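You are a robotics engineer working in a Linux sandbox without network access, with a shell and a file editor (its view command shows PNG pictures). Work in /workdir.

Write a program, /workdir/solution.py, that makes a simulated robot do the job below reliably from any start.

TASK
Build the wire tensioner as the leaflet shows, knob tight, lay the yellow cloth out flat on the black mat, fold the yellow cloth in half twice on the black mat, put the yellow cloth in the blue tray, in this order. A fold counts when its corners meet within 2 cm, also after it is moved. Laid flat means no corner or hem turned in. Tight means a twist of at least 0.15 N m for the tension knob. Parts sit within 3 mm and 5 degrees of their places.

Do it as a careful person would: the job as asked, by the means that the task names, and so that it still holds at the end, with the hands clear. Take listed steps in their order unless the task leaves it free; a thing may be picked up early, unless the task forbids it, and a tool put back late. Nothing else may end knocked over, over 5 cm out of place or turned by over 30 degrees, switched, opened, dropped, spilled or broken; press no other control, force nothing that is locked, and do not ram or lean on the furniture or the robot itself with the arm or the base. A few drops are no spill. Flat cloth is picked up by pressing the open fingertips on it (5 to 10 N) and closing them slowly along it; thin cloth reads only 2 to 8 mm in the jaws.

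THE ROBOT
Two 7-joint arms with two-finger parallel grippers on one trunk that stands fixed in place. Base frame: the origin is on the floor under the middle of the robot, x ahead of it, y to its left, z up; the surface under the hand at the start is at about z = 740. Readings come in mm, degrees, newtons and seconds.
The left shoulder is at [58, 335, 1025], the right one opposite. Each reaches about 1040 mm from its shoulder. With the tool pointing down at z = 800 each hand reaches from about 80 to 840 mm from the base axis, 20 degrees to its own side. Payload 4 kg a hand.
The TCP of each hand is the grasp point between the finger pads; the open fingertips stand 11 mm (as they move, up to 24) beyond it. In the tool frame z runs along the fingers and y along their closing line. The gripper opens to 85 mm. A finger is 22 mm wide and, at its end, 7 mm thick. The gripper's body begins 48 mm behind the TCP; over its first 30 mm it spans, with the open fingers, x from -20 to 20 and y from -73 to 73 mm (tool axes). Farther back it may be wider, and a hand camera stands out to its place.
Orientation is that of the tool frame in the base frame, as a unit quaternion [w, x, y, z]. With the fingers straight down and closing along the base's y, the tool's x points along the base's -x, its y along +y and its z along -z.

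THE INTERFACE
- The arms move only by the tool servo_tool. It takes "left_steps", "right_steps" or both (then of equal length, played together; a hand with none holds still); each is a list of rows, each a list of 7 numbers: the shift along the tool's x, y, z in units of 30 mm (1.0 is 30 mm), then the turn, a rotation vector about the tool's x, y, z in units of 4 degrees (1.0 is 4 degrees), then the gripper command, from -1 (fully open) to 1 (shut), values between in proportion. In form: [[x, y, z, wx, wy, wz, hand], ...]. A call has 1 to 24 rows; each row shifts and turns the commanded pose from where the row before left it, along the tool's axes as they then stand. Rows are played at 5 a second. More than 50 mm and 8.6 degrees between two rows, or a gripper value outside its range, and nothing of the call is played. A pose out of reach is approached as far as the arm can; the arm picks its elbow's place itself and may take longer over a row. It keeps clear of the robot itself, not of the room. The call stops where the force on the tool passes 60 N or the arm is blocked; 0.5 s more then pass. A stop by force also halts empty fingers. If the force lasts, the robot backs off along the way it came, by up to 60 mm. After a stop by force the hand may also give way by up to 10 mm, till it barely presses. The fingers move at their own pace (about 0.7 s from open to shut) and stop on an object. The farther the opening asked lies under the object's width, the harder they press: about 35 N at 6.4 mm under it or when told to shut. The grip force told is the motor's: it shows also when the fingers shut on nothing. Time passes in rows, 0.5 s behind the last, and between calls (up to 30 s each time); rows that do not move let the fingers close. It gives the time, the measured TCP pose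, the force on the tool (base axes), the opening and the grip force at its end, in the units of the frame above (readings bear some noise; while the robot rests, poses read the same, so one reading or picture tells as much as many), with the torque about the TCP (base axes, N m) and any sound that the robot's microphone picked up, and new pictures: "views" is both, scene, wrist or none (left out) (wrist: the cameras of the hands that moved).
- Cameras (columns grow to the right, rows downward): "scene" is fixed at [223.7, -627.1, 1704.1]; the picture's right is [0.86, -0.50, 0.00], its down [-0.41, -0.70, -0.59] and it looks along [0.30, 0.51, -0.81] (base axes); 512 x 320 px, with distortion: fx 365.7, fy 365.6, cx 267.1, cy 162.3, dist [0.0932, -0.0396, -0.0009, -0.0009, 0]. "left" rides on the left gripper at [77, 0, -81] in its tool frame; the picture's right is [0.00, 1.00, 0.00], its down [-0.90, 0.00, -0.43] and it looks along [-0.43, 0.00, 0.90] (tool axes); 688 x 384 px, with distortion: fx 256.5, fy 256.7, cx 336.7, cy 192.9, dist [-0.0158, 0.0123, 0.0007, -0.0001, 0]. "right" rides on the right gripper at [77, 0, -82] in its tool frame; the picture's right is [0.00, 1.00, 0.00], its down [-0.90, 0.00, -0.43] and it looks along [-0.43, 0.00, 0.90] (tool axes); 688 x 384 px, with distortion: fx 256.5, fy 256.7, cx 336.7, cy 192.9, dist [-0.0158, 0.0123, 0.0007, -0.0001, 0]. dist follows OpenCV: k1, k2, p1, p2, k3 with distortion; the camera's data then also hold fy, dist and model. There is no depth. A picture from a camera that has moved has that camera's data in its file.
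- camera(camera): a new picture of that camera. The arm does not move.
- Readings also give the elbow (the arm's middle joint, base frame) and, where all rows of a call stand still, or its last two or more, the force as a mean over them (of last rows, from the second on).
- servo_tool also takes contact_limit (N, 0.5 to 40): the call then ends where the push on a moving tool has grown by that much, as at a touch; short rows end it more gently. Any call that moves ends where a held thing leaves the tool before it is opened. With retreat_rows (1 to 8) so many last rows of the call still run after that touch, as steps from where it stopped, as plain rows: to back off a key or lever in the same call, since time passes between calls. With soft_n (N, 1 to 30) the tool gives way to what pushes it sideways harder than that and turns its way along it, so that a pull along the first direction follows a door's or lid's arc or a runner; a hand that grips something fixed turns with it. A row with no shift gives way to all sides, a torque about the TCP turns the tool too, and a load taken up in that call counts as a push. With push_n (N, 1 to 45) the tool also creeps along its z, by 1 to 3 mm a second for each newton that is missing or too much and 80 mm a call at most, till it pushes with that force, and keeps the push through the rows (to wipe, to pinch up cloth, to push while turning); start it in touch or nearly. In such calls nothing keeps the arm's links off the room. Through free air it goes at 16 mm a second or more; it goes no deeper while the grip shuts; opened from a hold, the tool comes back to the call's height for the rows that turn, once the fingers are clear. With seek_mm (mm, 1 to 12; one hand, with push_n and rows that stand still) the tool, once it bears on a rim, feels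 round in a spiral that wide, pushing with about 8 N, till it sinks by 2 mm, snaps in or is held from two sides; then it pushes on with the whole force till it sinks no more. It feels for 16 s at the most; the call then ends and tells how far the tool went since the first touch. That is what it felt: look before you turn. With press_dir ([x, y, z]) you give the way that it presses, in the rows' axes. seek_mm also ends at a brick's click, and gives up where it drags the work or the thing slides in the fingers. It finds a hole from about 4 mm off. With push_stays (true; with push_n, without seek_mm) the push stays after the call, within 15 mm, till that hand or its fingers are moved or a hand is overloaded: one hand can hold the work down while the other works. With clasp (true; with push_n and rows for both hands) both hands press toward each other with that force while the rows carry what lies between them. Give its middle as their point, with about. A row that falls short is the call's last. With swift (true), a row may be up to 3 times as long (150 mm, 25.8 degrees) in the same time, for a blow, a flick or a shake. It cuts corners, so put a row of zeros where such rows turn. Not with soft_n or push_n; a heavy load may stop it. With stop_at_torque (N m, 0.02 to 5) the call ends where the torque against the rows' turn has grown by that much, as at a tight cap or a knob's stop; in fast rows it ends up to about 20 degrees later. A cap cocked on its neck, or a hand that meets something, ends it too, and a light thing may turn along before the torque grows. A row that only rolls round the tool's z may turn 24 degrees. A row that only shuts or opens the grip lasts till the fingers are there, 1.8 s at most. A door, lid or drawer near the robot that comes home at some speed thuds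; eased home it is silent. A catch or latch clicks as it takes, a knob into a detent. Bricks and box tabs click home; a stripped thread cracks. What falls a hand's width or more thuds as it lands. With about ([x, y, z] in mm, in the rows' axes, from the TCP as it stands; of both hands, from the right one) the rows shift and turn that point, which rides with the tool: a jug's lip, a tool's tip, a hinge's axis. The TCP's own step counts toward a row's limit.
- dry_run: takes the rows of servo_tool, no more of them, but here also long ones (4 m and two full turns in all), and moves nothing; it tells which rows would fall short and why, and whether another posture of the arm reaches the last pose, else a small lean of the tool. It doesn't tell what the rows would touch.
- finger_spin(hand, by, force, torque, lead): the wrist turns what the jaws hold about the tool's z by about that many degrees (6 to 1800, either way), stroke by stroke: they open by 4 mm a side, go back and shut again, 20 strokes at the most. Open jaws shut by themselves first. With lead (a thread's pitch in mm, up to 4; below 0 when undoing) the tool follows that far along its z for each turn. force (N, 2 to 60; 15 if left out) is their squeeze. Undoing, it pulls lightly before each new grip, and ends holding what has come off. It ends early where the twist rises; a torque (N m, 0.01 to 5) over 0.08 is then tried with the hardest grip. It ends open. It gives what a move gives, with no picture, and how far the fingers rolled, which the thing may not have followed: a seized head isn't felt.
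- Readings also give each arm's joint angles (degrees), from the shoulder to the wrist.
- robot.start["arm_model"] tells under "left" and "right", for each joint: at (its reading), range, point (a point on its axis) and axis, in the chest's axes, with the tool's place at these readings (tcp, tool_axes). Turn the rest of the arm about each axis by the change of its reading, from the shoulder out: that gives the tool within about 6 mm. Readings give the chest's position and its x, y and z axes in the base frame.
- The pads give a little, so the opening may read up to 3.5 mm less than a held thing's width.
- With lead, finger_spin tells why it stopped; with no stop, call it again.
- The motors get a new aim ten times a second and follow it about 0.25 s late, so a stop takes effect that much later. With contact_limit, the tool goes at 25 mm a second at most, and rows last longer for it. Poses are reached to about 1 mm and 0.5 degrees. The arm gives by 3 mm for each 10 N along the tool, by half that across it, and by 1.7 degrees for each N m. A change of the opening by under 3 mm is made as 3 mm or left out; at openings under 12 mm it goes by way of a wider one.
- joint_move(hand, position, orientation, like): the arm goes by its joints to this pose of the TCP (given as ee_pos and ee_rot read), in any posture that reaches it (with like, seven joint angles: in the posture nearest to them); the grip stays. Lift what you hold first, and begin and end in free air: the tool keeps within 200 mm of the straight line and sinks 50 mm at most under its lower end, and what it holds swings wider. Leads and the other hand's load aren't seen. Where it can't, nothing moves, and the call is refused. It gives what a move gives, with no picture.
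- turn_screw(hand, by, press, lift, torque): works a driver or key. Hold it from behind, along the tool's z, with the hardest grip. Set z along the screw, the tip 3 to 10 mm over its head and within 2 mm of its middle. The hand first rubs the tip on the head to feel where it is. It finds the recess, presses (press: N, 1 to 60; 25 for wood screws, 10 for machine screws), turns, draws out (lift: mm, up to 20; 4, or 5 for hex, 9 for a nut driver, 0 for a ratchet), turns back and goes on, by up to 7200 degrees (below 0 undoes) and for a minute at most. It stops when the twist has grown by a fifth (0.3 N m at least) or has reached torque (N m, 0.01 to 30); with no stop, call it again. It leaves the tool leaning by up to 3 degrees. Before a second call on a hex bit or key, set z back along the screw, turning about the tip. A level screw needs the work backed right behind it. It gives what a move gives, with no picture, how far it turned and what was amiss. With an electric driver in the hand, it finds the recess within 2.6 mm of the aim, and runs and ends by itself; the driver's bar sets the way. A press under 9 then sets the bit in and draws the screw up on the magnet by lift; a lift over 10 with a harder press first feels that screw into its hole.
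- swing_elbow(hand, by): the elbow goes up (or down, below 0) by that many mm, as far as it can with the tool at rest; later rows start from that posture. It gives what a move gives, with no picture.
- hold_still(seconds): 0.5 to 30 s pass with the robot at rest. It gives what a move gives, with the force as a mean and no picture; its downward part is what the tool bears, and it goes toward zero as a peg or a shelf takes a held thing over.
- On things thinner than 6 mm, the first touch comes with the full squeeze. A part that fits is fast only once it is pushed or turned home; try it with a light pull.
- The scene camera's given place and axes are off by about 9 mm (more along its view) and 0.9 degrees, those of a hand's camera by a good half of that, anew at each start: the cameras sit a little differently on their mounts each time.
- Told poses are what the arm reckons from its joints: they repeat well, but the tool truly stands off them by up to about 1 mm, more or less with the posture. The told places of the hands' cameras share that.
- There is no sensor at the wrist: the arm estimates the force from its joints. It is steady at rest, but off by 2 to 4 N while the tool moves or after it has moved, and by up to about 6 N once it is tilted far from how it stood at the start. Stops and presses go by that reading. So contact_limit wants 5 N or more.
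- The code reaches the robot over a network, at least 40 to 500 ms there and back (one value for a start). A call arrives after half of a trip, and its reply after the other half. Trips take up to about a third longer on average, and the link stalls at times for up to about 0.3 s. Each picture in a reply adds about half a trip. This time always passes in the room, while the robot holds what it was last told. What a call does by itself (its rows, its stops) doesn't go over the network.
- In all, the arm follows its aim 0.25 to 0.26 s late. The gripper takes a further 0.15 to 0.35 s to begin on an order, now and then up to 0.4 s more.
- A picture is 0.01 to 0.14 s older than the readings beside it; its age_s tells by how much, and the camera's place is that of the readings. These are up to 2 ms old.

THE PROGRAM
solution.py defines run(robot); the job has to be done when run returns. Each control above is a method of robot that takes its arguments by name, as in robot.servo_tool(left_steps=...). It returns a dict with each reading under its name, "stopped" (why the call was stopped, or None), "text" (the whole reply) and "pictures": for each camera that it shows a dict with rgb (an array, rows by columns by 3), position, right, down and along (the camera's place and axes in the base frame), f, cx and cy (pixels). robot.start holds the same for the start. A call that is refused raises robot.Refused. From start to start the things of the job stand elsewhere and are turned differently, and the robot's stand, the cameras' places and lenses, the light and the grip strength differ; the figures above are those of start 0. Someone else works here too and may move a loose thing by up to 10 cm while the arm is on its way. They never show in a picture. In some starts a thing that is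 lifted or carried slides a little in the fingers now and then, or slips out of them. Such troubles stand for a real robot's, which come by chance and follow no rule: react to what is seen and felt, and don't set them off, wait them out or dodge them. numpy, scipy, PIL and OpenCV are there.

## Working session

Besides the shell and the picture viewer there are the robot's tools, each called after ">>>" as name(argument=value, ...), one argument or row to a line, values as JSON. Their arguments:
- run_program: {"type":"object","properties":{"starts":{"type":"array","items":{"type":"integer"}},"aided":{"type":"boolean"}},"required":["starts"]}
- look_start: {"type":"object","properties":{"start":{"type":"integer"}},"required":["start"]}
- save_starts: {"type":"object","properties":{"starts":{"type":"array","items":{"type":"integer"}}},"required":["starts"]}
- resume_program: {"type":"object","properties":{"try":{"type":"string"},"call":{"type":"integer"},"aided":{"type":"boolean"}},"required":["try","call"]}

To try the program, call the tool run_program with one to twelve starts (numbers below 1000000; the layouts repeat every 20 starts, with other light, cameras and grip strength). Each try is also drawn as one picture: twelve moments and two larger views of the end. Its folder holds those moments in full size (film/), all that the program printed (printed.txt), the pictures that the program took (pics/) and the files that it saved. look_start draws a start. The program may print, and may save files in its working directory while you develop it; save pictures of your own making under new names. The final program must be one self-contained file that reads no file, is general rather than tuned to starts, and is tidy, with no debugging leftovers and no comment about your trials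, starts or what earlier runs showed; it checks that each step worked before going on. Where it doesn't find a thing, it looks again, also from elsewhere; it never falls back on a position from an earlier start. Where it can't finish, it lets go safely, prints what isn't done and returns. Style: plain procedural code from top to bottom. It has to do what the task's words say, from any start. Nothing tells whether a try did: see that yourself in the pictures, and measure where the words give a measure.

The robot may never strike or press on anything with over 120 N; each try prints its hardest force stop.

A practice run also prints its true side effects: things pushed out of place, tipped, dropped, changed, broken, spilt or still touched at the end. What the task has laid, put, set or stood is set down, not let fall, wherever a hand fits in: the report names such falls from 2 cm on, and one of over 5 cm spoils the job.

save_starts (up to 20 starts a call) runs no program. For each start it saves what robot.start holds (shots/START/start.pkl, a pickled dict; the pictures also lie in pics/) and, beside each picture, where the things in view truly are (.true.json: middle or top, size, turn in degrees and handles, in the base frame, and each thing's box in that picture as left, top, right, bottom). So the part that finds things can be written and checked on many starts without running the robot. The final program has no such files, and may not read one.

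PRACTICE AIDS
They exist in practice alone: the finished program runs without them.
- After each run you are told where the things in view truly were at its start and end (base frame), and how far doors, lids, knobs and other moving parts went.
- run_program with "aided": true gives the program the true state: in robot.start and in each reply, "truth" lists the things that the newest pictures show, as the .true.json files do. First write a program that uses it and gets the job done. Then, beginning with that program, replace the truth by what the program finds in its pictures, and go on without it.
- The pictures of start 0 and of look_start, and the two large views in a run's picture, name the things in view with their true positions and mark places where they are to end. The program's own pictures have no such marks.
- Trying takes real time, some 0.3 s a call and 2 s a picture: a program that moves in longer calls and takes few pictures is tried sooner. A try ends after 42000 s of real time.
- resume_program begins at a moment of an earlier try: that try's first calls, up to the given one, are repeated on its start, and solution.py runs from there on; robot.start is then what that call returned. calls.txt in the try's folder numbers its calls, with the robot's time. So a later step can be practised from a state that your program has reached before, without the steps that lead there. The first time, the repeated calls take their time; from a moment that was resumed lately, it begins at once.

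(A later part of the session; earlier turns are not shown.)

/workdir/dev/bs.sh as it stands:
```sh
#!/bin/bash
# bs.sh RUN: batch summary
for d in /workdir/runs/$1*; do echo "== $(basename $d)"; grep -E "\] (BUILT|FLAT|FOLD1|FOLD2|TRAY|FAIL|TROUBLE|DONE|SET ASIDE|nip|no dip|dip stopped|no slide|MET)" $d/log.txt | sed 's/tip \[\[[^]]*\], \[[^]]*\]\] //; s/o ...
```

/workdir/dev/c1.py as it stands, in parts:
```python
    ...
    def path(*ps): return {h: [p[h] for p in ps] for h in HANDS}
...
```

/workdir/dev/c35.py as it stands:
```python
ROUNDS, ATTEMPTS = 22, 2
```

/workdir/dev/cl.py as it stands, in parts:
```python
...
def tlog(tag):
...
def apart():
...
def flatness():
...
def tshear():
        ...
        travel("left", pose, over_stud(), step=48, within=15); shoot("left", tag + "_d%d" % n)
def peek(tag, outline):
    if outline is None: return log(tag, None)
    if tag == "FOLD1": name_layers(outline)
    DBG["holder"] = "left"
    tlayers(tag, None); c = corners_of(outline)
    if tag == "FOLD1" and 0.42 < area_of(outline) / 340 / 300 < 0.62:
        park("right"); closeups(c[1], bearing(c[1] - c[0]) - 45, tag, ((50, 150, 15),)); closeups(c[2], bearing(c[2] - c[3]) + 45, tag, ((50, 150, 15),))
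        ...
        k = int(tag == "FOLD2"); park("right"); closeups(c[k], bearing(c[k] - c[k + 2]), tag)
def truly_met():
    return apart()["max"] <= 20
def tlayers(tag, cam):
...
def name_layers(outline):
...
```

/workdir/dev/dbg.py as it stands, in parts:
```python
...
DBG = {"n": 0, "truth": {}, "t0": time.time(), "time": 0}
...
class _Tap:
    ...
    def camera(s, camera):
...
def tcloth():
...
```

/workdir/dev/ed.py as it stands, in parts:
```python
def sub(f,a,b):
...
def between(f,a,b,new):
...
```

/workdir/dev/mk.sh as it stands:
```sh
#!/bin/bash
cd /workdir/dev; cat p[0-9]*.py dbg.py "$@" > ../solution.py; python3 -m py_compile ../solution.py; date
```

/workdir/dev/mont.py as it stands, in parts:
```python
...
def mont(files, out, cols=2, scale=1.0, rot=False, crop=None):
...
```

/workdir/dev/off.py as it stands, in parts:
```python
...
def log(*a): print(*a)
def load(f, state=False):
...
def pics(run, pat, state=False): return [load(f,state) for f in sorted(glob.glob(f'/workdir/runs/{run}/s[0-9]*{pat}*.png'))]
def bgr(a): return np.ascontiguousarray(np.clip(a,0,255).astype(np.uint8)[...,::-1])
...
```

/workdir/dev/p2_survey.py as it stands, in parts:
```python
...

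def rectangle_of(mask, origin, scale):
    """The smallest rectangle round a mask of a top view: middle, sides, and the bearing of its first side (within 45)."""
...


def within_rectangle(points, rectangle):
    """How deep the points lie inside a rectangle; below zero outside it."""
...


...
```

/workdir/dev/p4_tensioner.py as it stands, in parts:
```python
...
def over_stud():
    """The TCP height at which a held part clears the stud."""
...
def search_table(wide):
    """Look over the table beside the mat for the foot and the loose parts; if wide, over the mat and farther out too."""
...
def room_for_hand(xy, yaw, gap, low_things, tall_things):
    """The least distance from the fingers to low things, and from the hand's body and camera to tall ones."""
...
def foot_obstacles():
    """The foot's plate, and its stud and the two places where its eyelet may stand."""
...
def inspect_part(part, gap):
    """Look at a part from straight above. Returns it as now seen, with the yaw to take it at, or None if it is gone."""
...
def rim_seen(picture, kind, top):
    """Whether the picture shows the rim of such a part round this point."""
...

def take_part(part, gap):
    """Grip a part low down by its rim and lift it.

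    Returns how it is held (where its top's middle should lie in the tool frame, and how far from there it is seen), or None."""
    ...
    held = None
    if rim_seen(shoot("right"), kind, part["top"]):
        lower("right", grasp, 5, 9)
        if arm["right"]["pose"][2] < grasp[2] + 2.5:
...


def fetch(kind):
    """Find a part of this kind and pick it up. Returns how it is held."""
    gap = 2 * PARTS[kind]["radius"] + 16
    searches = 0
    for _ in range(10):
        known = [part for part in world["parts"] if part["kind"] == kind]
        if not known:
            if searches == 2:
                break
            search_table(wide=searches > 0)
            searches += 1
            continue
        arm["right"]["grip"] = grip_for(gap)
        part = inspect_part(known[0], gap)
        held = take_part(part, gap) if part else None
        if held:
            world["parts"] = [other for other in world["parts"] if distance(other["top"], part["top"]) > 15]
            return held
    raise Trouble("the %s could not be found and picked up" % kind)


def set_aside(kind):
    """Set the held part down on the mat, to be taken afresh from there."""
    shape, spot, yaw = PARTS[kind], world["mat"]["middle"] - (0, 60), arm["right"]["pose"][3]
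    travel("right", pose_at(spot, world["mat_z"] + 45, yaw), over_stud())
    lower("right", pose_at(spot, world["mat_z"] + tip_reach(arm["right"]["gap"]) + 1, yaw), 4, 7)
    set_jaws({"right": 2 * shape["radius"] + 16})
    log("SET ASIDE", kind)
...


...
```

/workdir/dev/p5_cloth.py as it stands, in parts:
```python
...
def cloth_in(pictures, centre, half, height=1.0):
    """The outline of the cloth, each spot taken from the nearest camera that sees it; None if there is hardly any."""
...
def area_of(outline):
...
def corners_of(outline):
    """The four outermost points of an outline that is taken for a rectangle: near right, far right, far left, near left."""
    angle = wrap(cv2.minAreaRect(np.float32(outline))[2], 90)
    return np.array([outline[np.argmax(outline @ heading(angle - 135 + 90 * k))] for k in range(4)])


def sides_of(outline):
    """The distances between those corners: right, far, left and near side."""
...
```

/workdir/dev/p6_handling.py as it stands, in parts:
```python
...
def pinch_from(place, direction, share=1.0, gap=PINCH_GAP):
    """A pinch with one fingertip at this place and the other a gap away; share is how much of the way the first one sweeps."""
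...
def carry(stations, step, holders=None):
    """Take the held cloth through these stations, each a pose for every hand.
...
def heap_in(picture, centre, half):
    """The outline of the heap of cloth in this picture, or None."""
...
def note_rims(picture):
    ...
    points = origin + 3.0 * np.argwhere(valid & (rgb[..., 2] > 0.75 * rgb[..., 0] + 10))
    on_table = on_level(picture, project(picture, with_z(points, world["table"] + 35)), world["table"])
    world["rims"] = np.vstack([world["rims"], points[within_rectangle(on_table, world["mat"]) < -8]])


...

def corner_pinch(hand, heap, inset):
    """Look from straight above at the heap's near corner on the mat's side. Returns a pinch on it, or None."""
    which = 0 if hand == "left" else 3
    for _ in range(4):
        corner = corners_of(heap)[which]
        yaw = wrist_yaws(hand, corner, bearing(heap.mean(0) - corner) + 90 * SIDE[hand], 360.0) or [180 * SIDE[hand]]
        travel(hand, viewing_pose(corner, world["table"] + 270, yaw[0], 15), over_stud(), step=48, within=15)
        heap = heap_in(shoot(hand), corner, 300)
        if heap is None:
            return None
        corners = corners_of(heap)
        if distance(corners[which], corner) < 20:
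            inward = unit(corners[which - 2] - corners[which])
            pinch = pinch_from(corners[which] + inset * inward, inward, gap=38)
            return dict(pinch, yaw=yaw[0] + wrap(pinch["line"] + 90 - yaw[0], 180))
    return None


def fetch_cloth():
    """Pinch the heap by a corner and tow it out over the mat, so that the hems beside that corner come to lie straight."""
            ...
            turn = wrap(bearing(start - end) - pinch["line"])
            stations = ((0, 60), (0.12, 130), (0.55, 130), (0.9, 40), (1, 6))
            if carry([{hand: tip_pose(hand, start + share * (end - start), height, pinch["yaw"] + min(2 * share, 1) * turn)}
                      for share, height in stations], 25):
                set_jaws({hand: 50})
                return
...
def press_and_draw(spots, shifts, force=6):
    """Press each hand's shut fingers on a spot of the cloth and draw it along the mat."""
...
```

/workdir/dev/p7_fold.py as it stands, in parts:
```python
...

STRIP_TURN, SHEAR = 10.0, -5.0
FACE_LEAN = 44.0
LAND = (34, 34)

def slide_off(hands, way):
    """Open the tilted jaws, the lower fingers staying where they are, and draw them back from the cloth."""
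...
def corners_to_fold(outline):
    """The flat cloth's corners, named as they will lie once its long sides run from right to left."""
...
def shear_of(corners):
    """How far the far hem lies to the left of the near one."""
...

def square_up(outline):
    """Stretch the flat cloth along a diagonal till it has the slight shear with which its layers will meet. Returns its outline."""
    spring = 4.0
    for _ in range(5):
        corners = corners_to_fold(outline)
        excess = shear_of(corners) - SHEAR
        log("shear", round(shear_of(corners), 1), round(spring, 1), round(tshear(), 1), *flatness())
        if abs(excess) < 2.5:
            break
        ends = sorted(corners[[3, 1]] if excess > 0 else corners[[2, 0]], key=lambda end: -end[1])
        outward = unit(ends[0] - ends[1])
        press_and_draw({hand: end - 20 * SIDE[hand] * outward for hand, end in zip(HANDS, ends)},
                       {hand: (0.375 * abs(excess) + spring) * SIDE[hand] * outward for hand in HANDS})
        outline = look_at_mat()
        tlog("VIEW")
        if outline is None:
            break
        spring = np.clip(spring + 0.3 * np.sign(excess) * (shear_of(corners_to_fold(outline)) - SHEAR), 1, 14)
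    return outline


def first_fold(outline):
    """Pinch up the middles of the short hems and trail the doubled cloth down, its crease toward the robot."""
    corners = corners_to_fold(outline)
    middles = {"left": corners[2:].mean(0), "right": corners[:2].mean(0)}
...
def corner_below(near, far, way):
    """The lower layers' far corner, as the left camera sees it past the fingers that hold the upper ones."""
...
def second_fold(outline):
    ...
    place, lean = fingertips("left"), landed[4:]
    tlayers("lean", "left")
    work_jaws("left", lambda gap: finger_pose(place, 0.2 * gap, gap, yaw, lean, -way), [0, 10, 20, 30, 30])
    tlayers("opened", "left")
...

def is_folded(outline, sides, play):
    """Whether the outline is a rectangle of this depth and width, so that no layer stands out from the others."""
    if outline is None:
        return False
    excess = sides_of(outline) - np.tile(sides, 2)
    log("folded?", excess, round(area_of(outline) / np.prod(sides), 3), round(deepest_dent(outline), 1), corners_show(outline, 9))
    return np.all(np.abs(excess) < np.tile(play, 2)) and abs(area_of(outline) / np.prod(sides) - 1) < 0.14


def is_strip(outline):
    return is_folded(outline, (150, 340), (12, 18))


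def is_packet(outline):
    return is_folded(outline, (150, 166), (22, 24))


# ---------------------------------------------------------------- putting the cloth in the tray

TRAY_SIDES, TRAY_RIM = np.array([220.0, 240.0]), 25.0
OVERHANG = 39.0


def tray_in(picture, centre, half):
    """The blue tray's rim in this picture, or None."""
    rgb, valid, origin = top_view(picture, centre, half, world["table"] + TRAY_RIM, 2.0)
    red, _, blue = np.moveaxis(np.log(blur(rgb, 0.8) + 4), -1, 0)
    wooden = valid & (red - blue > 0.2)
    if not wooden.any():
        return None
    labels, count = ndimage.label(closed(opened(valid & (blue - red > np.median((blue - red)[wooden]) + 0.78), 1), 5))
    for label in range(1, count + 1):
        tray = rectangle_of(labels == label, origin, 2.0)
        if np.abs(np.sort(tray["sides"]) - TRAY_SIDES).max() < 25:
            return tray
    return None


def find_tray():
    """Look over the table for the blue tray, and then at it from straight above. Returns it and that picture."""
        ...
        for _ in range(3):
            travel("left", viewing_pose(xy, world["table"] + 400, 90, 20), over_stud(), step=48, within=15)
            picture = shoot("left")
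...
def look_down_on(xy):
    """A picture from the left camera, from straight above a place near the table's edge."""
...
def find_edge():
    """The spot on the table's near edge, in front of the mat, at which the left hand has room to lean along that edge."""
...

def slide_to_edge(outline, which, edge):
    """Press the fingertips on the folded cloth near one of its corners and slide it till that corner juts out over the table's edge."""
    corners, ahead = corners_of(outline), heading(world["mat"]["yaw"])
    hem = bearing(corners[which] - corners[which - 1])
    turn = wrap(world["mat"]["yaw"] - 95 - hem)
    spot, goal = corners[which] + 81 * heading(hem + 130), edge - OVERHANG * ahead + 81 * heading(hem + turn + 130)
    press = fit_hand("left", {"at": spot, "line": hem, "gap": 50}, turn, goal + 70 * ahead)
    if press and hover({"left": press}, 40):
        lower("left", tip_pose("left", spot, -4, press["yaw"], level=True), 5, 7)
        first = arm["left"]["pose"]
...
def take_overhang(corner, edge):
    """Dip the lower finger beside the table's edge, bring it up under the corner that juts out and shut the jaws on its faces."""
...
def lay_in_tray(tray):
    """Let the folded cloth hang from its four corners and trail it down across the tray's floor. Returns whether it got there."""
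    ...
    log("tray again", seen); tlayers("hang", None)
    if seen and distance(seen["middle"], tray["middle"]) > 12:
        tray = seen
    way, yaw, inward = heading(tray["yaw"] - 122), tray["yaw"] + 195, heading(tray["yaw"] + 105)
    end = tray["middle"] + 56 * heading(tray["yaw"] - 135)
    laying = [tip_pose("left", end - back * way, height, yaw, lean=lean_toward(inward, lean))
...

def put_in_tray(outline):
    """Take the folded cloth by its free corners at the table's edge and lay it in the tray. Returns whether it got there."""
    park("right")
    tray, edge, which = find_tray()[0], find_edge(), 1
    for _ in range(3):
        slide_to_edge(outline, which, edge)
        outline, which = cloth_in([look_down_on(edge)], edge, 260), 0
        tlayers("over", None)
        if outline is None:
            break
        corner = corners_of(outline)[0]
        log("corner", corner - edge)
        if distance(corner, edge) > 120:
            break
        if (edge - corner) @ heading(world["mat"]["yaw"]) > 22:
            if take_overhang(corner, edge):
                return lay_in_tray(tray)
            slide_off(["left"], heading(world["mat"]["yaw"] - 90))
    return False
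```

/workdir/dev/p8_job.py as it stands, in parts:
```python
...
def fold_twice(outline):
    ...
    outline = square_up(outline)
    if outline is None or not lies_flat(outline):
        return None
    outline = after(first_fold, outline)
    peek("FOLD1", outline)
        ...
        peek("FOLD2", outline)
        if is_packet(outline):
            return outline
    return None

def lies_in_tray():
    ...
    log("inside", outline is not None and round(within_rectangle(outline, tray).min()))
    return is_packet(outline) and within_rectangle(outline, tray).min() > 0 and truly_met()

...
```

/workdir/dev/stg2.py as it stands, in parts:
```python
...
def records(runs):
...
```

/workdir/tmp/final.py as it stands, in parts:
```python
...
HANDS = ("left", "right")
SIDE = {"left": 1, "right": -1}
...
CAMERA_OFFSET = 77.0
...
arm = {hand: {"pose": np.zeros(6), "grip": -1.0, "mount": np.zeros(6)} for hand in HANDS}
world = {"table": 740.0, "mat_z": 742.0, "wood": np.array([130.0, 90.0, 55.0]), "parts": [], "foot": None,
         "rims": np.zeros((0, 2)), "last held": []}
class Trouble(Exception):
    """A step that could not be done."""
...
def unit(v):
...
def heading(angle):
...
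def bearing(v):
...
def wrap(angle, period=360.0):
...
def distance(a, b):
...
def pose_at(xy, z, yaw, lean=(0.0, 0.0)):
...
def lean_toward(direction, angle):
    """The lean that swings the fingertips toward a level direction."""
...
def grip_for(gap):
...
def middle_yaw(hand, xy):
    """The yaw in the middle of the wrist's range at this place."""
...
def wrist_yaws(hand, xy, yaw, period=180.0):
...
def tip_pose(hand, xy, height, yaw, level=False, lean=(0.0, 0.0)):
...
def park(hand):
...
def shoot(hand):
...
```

```bash
cd /workdir/dev; python3 - <<'E'
from ed import *
between('p2_survey.py','def rectangle_of(','def within_rectangle(','''def rectangle_round(points):
    """The smallest rectangle round these points: middle, sides, and the bearing of its first side (within 45)."""
    angles = np.arange(-45, 45, 0.2)
    yaw = angles[np.argmin(np.ptp(points @ heading(angles), axis=0) * np.ptp(points @ heading(angles + 90), axis=0))]
    axes = np.array([heading(yaw), heading(yaw + 90)])
    low, high = (points @ axes.T).min(0), (points @ axes.T).max(0)
    return {"middle": (low + high) / 2 @ axes, "sides": high - low, "yaw": float(yaw)}


def rectangle_of(mask, origin, scale):
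    """The smallest rectangle round a mask of a top view."""
    rectangle = rectangle_round(origin + scale * np.argwhere(mask & ~ndimage.binary_erosion(mask)))
    return dict(rectangle, sides=rectangle["sides"] + scale)


''')
sub('p5_cloth.py','angle = wrap(cv2.minAreaRect(np.float32(outline))[2], 90)','angle = rectangle_round(outline[::3])["yaw"]')
sub('p6_handling.py','''    on_table = on_level(picture, project(picture, with_z(points, world["table"] + 35)), world["table"])
    world["rims"] = np.vstack([world["rims"], points[within_rectangle(on_table, world["mat"]) < -8]])
''','''    camera = picture["position"]
    on_table = points + (points - camera[:2]) * 35 / (camera[2] - world["table"] - 35)
    world["rims"] = np.vstack([world["rims"], points[within_rectangle(on_table, world["mat"]) < -8]])
''')
between('p6_handling.py','def corner_pinch(','def fetch_cloth(','''def corner_pinch(hand, heap, inset):
    """Look from straight above at the heap's near corner on the mat's side. Returns a pinch on it, or None."""
    outward = heading(-135 * SIDE[hand])
    corner = heap[np.argmax(heap @ outward)]
    for _ in range(4):
        yaw = wrist_yaws(hand, corner, bearing(heap.mean(0) - corner) + 90 * SIDE[hand], 360.0) or [180 * SIDE[hand]]
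        travel(hand, viewing_pose(corner, world["table"] + 270, yaw[0], 15), over_stud(), step=48, within=15)
        heap = heap_in(shoot(hand), corner, 300)
        if heap is None:
            return None
        before, corner = corner, heap[np.argmax(heap @ outward - 0.2 * np.linalg.norm(heap - corner, axis=1))]
        if distance(corner, before) < 20:
            inward = unit(heap.mean(0) - corner)
            pinch = pinch_from(corner + inset * inward, inward, gap=38)
            return dict(pinch, yaw=yaw[0] + wrap(pinch["line"] + 90 - yaw[0], 180))
    return None


''')
E
cat ed.py; grep -n "minAreaRect\|convexHull" p*.py; python3 tr.py 101; python3 - <<'E'
exec(open('/workdir/dev/off.py').read())
for d in sorted(glob.glob('/workdir/runs/101*'))+sorted(glob.glob('/workdir/runs/076*')):
    F=sorted(glob.glob(d+'/s*corner_pinch.png'))
    if not F: continue
    p=load(F[0],True); h=heap_in(p,p['position'][:2],300); c=corners_of(h); k=h[np.argmax(h@heading(-135))]
    print(d[-2:],(k-c[0]).round(),round(bearing(c[2]-c[0])),round(bearing(h.mean(0)-k)),end='; ')
E
```

```text
def sub(f,a,b):
    s=open(f).read(); assert s.count(a)==1,(f,a,s.count(a)); open(f,'w').write(s.replace(a,b))
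def between(f,a,b,new):
    s=open(f).read(); i=s.index(a); j=s.index(b,i) if b else len(s); open(f,'w').write(s[:i]+new+s[j:])
76 [-81. -77.] [101.  98.] turn -1 sides [158. 127. 166. 162.] area 1.00 moved [0. 0.] 36
76 [ 3. -5.] 18 16; 77 [0. 0.] 50 44; 78 [0. 0.] 49 44; 79 [-1.  1.] 66 60; 81 [0. 0.] 49 45; 82 [-1.  1.] 61 56; 83 [-1.  1.] 59 52; 84 [ 2. -5.] 13 10; 85 [0. 0.] 49 45; 86 [ 1. -1.] 44 40; 88 [-2.  1.] 64 57; 67 [ 2. -3.] 24 21; 68 [-2.  1.] 64 58; 69 [ 1. -2.] 37 33; 70 [ 2. -3.] 25 21; 71 [ 1. -1.] 45 40; 72 [-3.  2.] 80 73; 73 [-2.  1.] 63 57; 74 [0. 0.] 53 48; Traceback (most recent call last):
  File "/workdir/dev/tr.py", line 7, in <module>
    p=load(F[-1],True); t=tray_in(p,p['position'],360); o=cloth_in([p],t['middle'],200,4)
                                                                       ~^^^^^^^^^^
TypeError: 'NoneType' object is not subscriptable
```

```bash
cd /workdir/dev; python3 - <<'E'
exec(open('/workdir/dev/off.py').read())
ims=[]
for p in pics('101_start76','find_tray',True)[1::4]:
    rgb, valid, origin = top_view(p, p['position'], 360, world["table"] + TRAY_RIM, 2.0)
    red, _, blue = np.moveaxis(np.log(blur(rgb, 0.8) + 4), -1, 0)
    wooden = valid & (red - blue > 0.2); a=valid & (blue - red > np.median((blue - red)[wooden]) + 0.78)
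    m=largest(closed(opened(a, 1), 5)); print(rectangle_of(m,origin,2.0), np.ptp(np.argwhere(m),axis=0))
    ims+=[bgr(np.dstack([a*255,valid*100,m*255]))]
mont(ims,'/workdir/tmp/m.png',2)
E
```

```text
{'middle': array([356.98, 364.57]), 'sides': array([241.6 , 175.18]), 'yaw': -4.399999999999423} [124  86]
{'middle': array([355.47, 363.04]), 'sides': array([242.16, 175.07]), 'yaw': -3.7999999999994145} [124  87]
```

View /workdir/tmp/m.png

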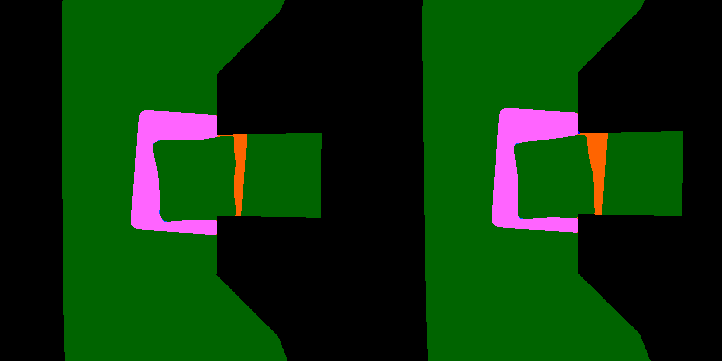

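```bash
cd /workdir/dev; cp old/ctx15/p2_survey.py old/ctx15/p5_cloth.py .; cat > tr.py <<'E'
exec(open('/workdir/dev/off.py').read())
from stg2 import records
_c=clear_of_fingers
def clear_of_fingers(p): return np.ones(p['rgb'].shape[:2],np.float32)
for r in records(sys.argv[1:]):
    if 'TRAY' not in r: continue
    F=[f for f in sorted(glob.glob('/workdir/runs/%s/s*find_tray.png'%r['run'])) if int(os.path.basename(f)[1:4])<=r['TRAY']['s']]
    b=[load(f) for f in F if int(os.path.basename(f)[1:4])<=r['eslid']['s']][-1]['truth']['blue tray'][0]['centre']
    p=load(F[-1],True); t=tray_in(p,p['position'],360); o=cloth_in([p],t['middle'],200,4)
    A=np.array([heading(t['yaw']),heading(t['yaw']+90)]); q=(o-t['middle'])@A.T; c=corners_of(o)
    print(r['run'][-2:],q.min(0).round(),q.max(0).round(),'turn %.0f'%(bearing(c[2]-c[3])-t['yaw']),'sides',sides_of(o).round(),'area %.2f'%(area_of(o)/150/166),'moved',np.subtract(p['truth']['blue tray'][0]['centre'],b)[:2],r['TRAY']['mx'])
E
python3 tr.py 101; grep -h -A1 "FOLD2" ../runs/101*/log.txt | grep folded | cut -d' ' -f3- | tr -s ' '
```

```text
76 [-81. -77.] [101. 100.] turn 6 sides [158. 145. 162. 162.] area 1.01 moved [0. 0.] 36
76 [-77. -75.] [101.  97.] turn 10 sides [150. 150. 162. 144.] area 0.96 moved [0. 0.] 14
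77 [-84. -77.] [110.  96.] turn 11 sides [157. 149. 179. 141.] area 1.00 moved [0. 0.] 19
78 [-88. -81.] [ 98. 100.] turn 10 sides [143. 149. 168. 157.] area 0.99 moved [0. 0.] 27
78 [-81. -81.] [91. 91.] turn 14 sides [127. 149. 158. 139.] area 0.88 moved [0. 0.] 25
79 [-73. -86.] [110.  88.] turn 13 sides [156. 145. 161. 140.] area 0.96 moved [ -9. -15.] 22
81 [-83. -76.] [101. 106.] turn 15 sides [173. 146. 152. 133.] area 0.97 moved [0. 0.] 32
81 [-78. -75.] [100.  90.] turn 7 sides [153. 150. 167. 143.] area 0.99 moved [0. 0.] 15
83 [-75. -76.] [115. 106.] turn 12 sides [165. 152. 166. 148.] area 1.00 moved [0. 0.] 13
84 [-85. -84.] [105. 119.] turn 28 sides [147. 147. 163. 137.] area 0.90 moved [-1. -1.] 28
84 [-75. -76.] [115.  93.] turn 9 sides [165. 152. 167. 142.] area 1.02 moved [0. 0.] 16
86 [-84. -74.] [96. 92.] turn 10 sides [144. 150. 163. 140.] area 0.95 moved [0. 0.] 18
86 [-78. -72.] [102.  99.] turn 14 sides [172. 145. 158. 126.] area 0.96 moved [0. 0.] 26
[ 19.4 -11.1 0.1 -4. ] 1.057 7.1 True
[-5.7 -4.8 2.7 12.8] 1.062 3.3 True
[ 0.6 -3.4 5.3 16.1] 1.14 3.4 True
[-1.1 0.4 4.2 21.5] 1.126 6.0 True
[11.7 -8.2 0.9 -1.1] 1.056 4.5 True
[-14.9 -3.4 5.4 1.6] 1.031 1.1 True
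[-5.9 -5.2 1.9 8.7] 1.068 2.2 False
[ 11. -17.4 3.3 -5.6] 0.993 11.2 True
[-2.2 -9.4 2.6 16.6] 1.072 3.8 True
[-1. -1. 3.9 4. ] 1.063 4.5 True
[-12.3 -6. 9.4 15.2] 1.084 2.9 True
[-3.2 -6.1 4.4 18.2] 1.078 3.0 True
[ 2.1 -11.4 4.5 5.7] 1.045 0.8 True
[-8. -4.2 3.9 14.5] 1.076 5.4 True
[ 1.9 -6.1 5.8 0.8] 1.083 1.7 True
```

```bash
cd /workdir/dev; python3 - <<'E'
from ed import *
f='p7_fold.py'
sub(f,'STRIP_TURN, SHEAR = 10.0, -5.0','STRIP_TURN, SHEAR = 10.0, -6.5')
sub(f,'LAND = (34, 34)','LAND = (36.5, 35.0)')
between(f,'def square_up(','def first_fold(','''def square_up(outline):
    """Stretch the flat cloth along a diagonal till it has the slight shear with which its layers will meet. Returns its outline.

    Some of the stretch springs back at once, and some when the cloth is lifted."""
    aim = SHEAR - 0.4 * max(shear_of(corners_to_fold(outline)), 0)
    for spring in (3, 8, 11):
        corners = corners_to_fold(outline)
        excess = shear_of(corners) - aim
        log("shear", round(shear_of(corners), 1), round(spring, 1), round(tshear(), 1), *flatness())
        if -4 < excess < 3:
            break
        ends = sorted(corners[[3, 1]] if excess > 0 else corners[[2, 0]], key=lambda end: -end[1])
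        outward = unit(ends[0] - ends[1])
        press_and_draw({hand: end - 20 * SIDE[hand] * outward for hand, end in zip(HANDS, ends)},
                       {hand: min(0.65 * abs(excess) + spring, 22) * SIDE[hand] * outward for hand in HANDS}, 12)
        outline = look_at_mat()
        tlog("VIEW")
        if outline is None:
            break
    else: log("shear", round(shear_of(corners_to_fold(outline)), 1), 0, round(tshear(), 1), *flatness())
    return outline


''')
sub(f,'''    tlayers("lean", "left")
''','''    world["lower corner"] = corner_below(corner, far, way)
    tlayers("lean", None)
''')
between(f,'def is_folded(','# ---------------------------------------------------------------- putting','''def is_folded(outline, sides, play):
    """Whether the outline is a rectangle of this depth and width, so that no layer stands out from the others."""
    if outline is None:
        return False
    excess = sides_of(outline) - np.tile(sides, 2)
    log("folded?", excess, round(area_of(outline) / np.prod(sides), 3), round(deepest_dent(outline), 1), corners_show(outline, 9))
    return np.all(np.abs(excess) < np.tile(play, 2)) and 0.86 < area_of(outline) / np.prod(sides) < 1.2


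def is_strip(outline):
    return is_folded(outline, (150, 340), (12, 18))


def is_packet(outline):
    return is_folded(outline, (160, 160), (32, 32))


def corner_views(hand, corner, outward):
    """Three close pictures of a corner: one from straight above, and one aslant from outside each of its hems."""
    middle, side = middle_yaw(hand, corner), heading(bearing(outward) + 90)
    yaw, tall, pictures = middle + wrap(bearing(-outward) - middle), foot_obstacles()[1] + [(world["leaflet"], -35)], []
    arm[hand]["grip"] = 1.0
    for offset in (12 * outward, 95 * outward + 85 * side, 95 * outward - 85 * side):
        spots = [corner + share * offset - CAMERA_OFFSET * outward for share in (1, 0.85, 0.7, 0.5, 0.3, 0)]
        spot = next((xy for xy in spots if room_for_hand(xy, yaw, 0, [], tall) > 12), spots[-1])
        travel(hand, pose_at(spot, world["table"] + 68, yaw), over_stud(), step=48)
        pictures.append(shoot(hand))
    return pictures


def corners_meet(hand, outline, which):
    corners = corners_of(outline)
    park(HANDS[hand == "left"])
    corner_views(hand, corners[which], outward_at(corners, which))
    log("MET", apart()["max"])
    return which == 1 and apart()["max"] <= 23


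''')
sub(f,'OVERHANG = 39.0','OVERHANG = 33.0')
sub(f,'viewing_pose(xy, world["table"] + 400, 90, 20)','viewing_pose(xy + (0, 70), world["table"] + 400, 90, 20)')
between(f,'def slide_to_edge(','    press = fit_hand','''def slide_to_edge(outline, which, edge):
    """Press the fingertips on the folded cloth near one of its corners and slide it till that corner juts out over the table's edge."""
    corners, ahead = corners_of(outline), heading(world["mat"]["yaw"])
    hem = bearing(corners[which] - corners[which - 1])
    axes = np.array([heading(hem), heading(hem - 90)])
    corner = (outline[np.linalg.norm(outline - corners[which], axis=1) < 25] @ axes.T).max(0) @ axes
    turn = wrap(world["mat"]["yaw"] - 95 - hem)
    spot, goal = corner + 81 * heading(hem + 130), edge - OVERHANG * ahead + 81 * heading(hem + turn + 130)
''')
sub(f,'''    if seen and distance(seen["middle"], tray["middle"]) > 12:
        tray = seen
''','''    if seen and distance(seen["middle"] + (0, 7), tray["middle"]) > 16:
        tray = dict(seen, middle=seen["middle"] + (0, 7))
''')
sub(f,'end = tray["middle"] + 56 * heading(tray["yaw"] - 135)','end = tray["middle"] + 63 * heading(tray["yaw"] - 139)')
between(f,'def put_in_tray(',None,'''def put_in_tray(outline):
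    """Take the folded cloth by its free corners at the table's edge and lay it in the tray. Returns whether it got there."""
    park("right")
    tray, edge = find_tray()[0], find_edge()
    slide_to_edge(outline, 1, edge)
    for _ in range(3):
        outline = cloth_in([look_down_on(edge)], edge, 260)
        tlayers("over", None)
        if outline is None or distance(corners_of(outline)[0], edge) > 120:
            break
        corner = corners_of(outline)[0]
        log("corner", corner - edge)
        if ((outline - edge) @ heading(world["mat"]["yaw"])).min() > 0:
            slide_to_edge(outline, 0, edge)
        elif take_overhang(corner, edge):
            return lay_in_tray(tray)
        else:
            slide_off(["left"], heading(world["mat"]["yaw"] - 90))
    return False
''')
sub('p8_job.py','''    if outline is None or not lies_flat(outline):
        return None
''','''    if outline is None or area_of(outline) < 0.9 * LONG_SIDE * SHORT_SIDE:
        return None
''')
sub('p8_job.py','''        if is_packet(outline):
            return outline
''','''        if is_packet(outline) and corners_meet("right", outline, 1):
            return outline
''')
sub('p8_job.py','within_rectangle(outline, tray).min() > 0 and truly_met()','within_rectangle(outline, tray).min() > 0 and corners_meet("left", outline, 0)')
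f='p4_tensioner.py'
sub(f,'''def take_part(part, gap):
    """Grip a part low down by its rim and lift it.
''','''def take_part(part, gap, askew):
    """Grip a part low down by its rim and lift it; unless it lies askew, only if its rim is seen between the fingers.
''')
sub(f,'    if rim_seen(shoot("right"), kind, part["top"]):\n        lower','    if askew or rim_seen(shoot("right"), kind, part["top"]):\n        lower')
between(f,'def fetch(kind)','def set_aside','''def fetch(kind):
    """Find a part of this kind and pick it up; one that leans on something is first laid on the mat. Returns how it is held."""
    gap = 2 * PARTS[kind]["radius"] + 16
    searches, misses = 0, 0
    for _ in range(16):
        known = [part for part in world["parts"] if part["kind"] == kind]
        if not known:
            if searches == 3:
                break
            search_table(wide=searches > 0)
            searches += 1
            continue
        arm["right"]["grip"] = grip_for(gap)
        part = inspect_part(known[0], gap)
        held = take_part(part, gap, misses > 1) if part else None
        if held is None:
            misses += part is not None
            continue
        world["parts"] = [other for other in world["parts"] if distance(other["top"], part["top"]) > 15]
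        if misses < 2:
            return held
        set_aside(kind)
        misses = 0
    raise Trouble("the %s could not be found and picked up" % kind)


''')
between('cl.py','def peek(','def truly_met','''def peek(tag, outline):
    if outline is None: return log(tag, None)
    if tag == "FOLD1" and tcloth(): name_layers(outline)
    DBG["holder"] = "left"
    tlayers(tag, None)
''')
E
grep -n "def carry" -A3 p6*.py | head -5
```

```text
121:def carry(stations, step, holders=None):
122-    """Take the held cloth through these stations, each a pose for every hand.
123-
124-    Returns whether the hands, or the holders among them, have come to the last one and still hold it."""
```

```bash
cd /workdir/dev; python3 - <<'E'
from ed import *
sub('p6_handling.py','''            stations = ((0, 60), (0.12, 130), (0.55, 130), (0.9, 40), (1, 6))
            if carry([{hand: tip_pose(hand, start + share * (end - start), height, pinch["yaw"] + min(2 * share, 1) * turn)}
                      for share, height in stations], 25):
''','''            stations = ((0, 60, 0), (0.12, 130, 0), (0.55, 130, 0), (0.9, 65, 10), (1.06, 50, 30), (1, 8, 30))
            if carry([{hand: tip_pose(hand, start + share * (end - start), height, pinch["yaw"] + min(2 * share, 1) * turn,
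                                      lean=lean_toward(end - start, lean))} for share, height, lean in stations], 25):
''')
E
echo 'ROUNDS, ATTEMPTS = 20, 2' > c35.py; sed -i 's/|MET)/|MET|shear)/' bs.sh; ./mk.sh cl.py c35.py
```

```text
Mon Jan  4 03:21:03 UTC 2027
```

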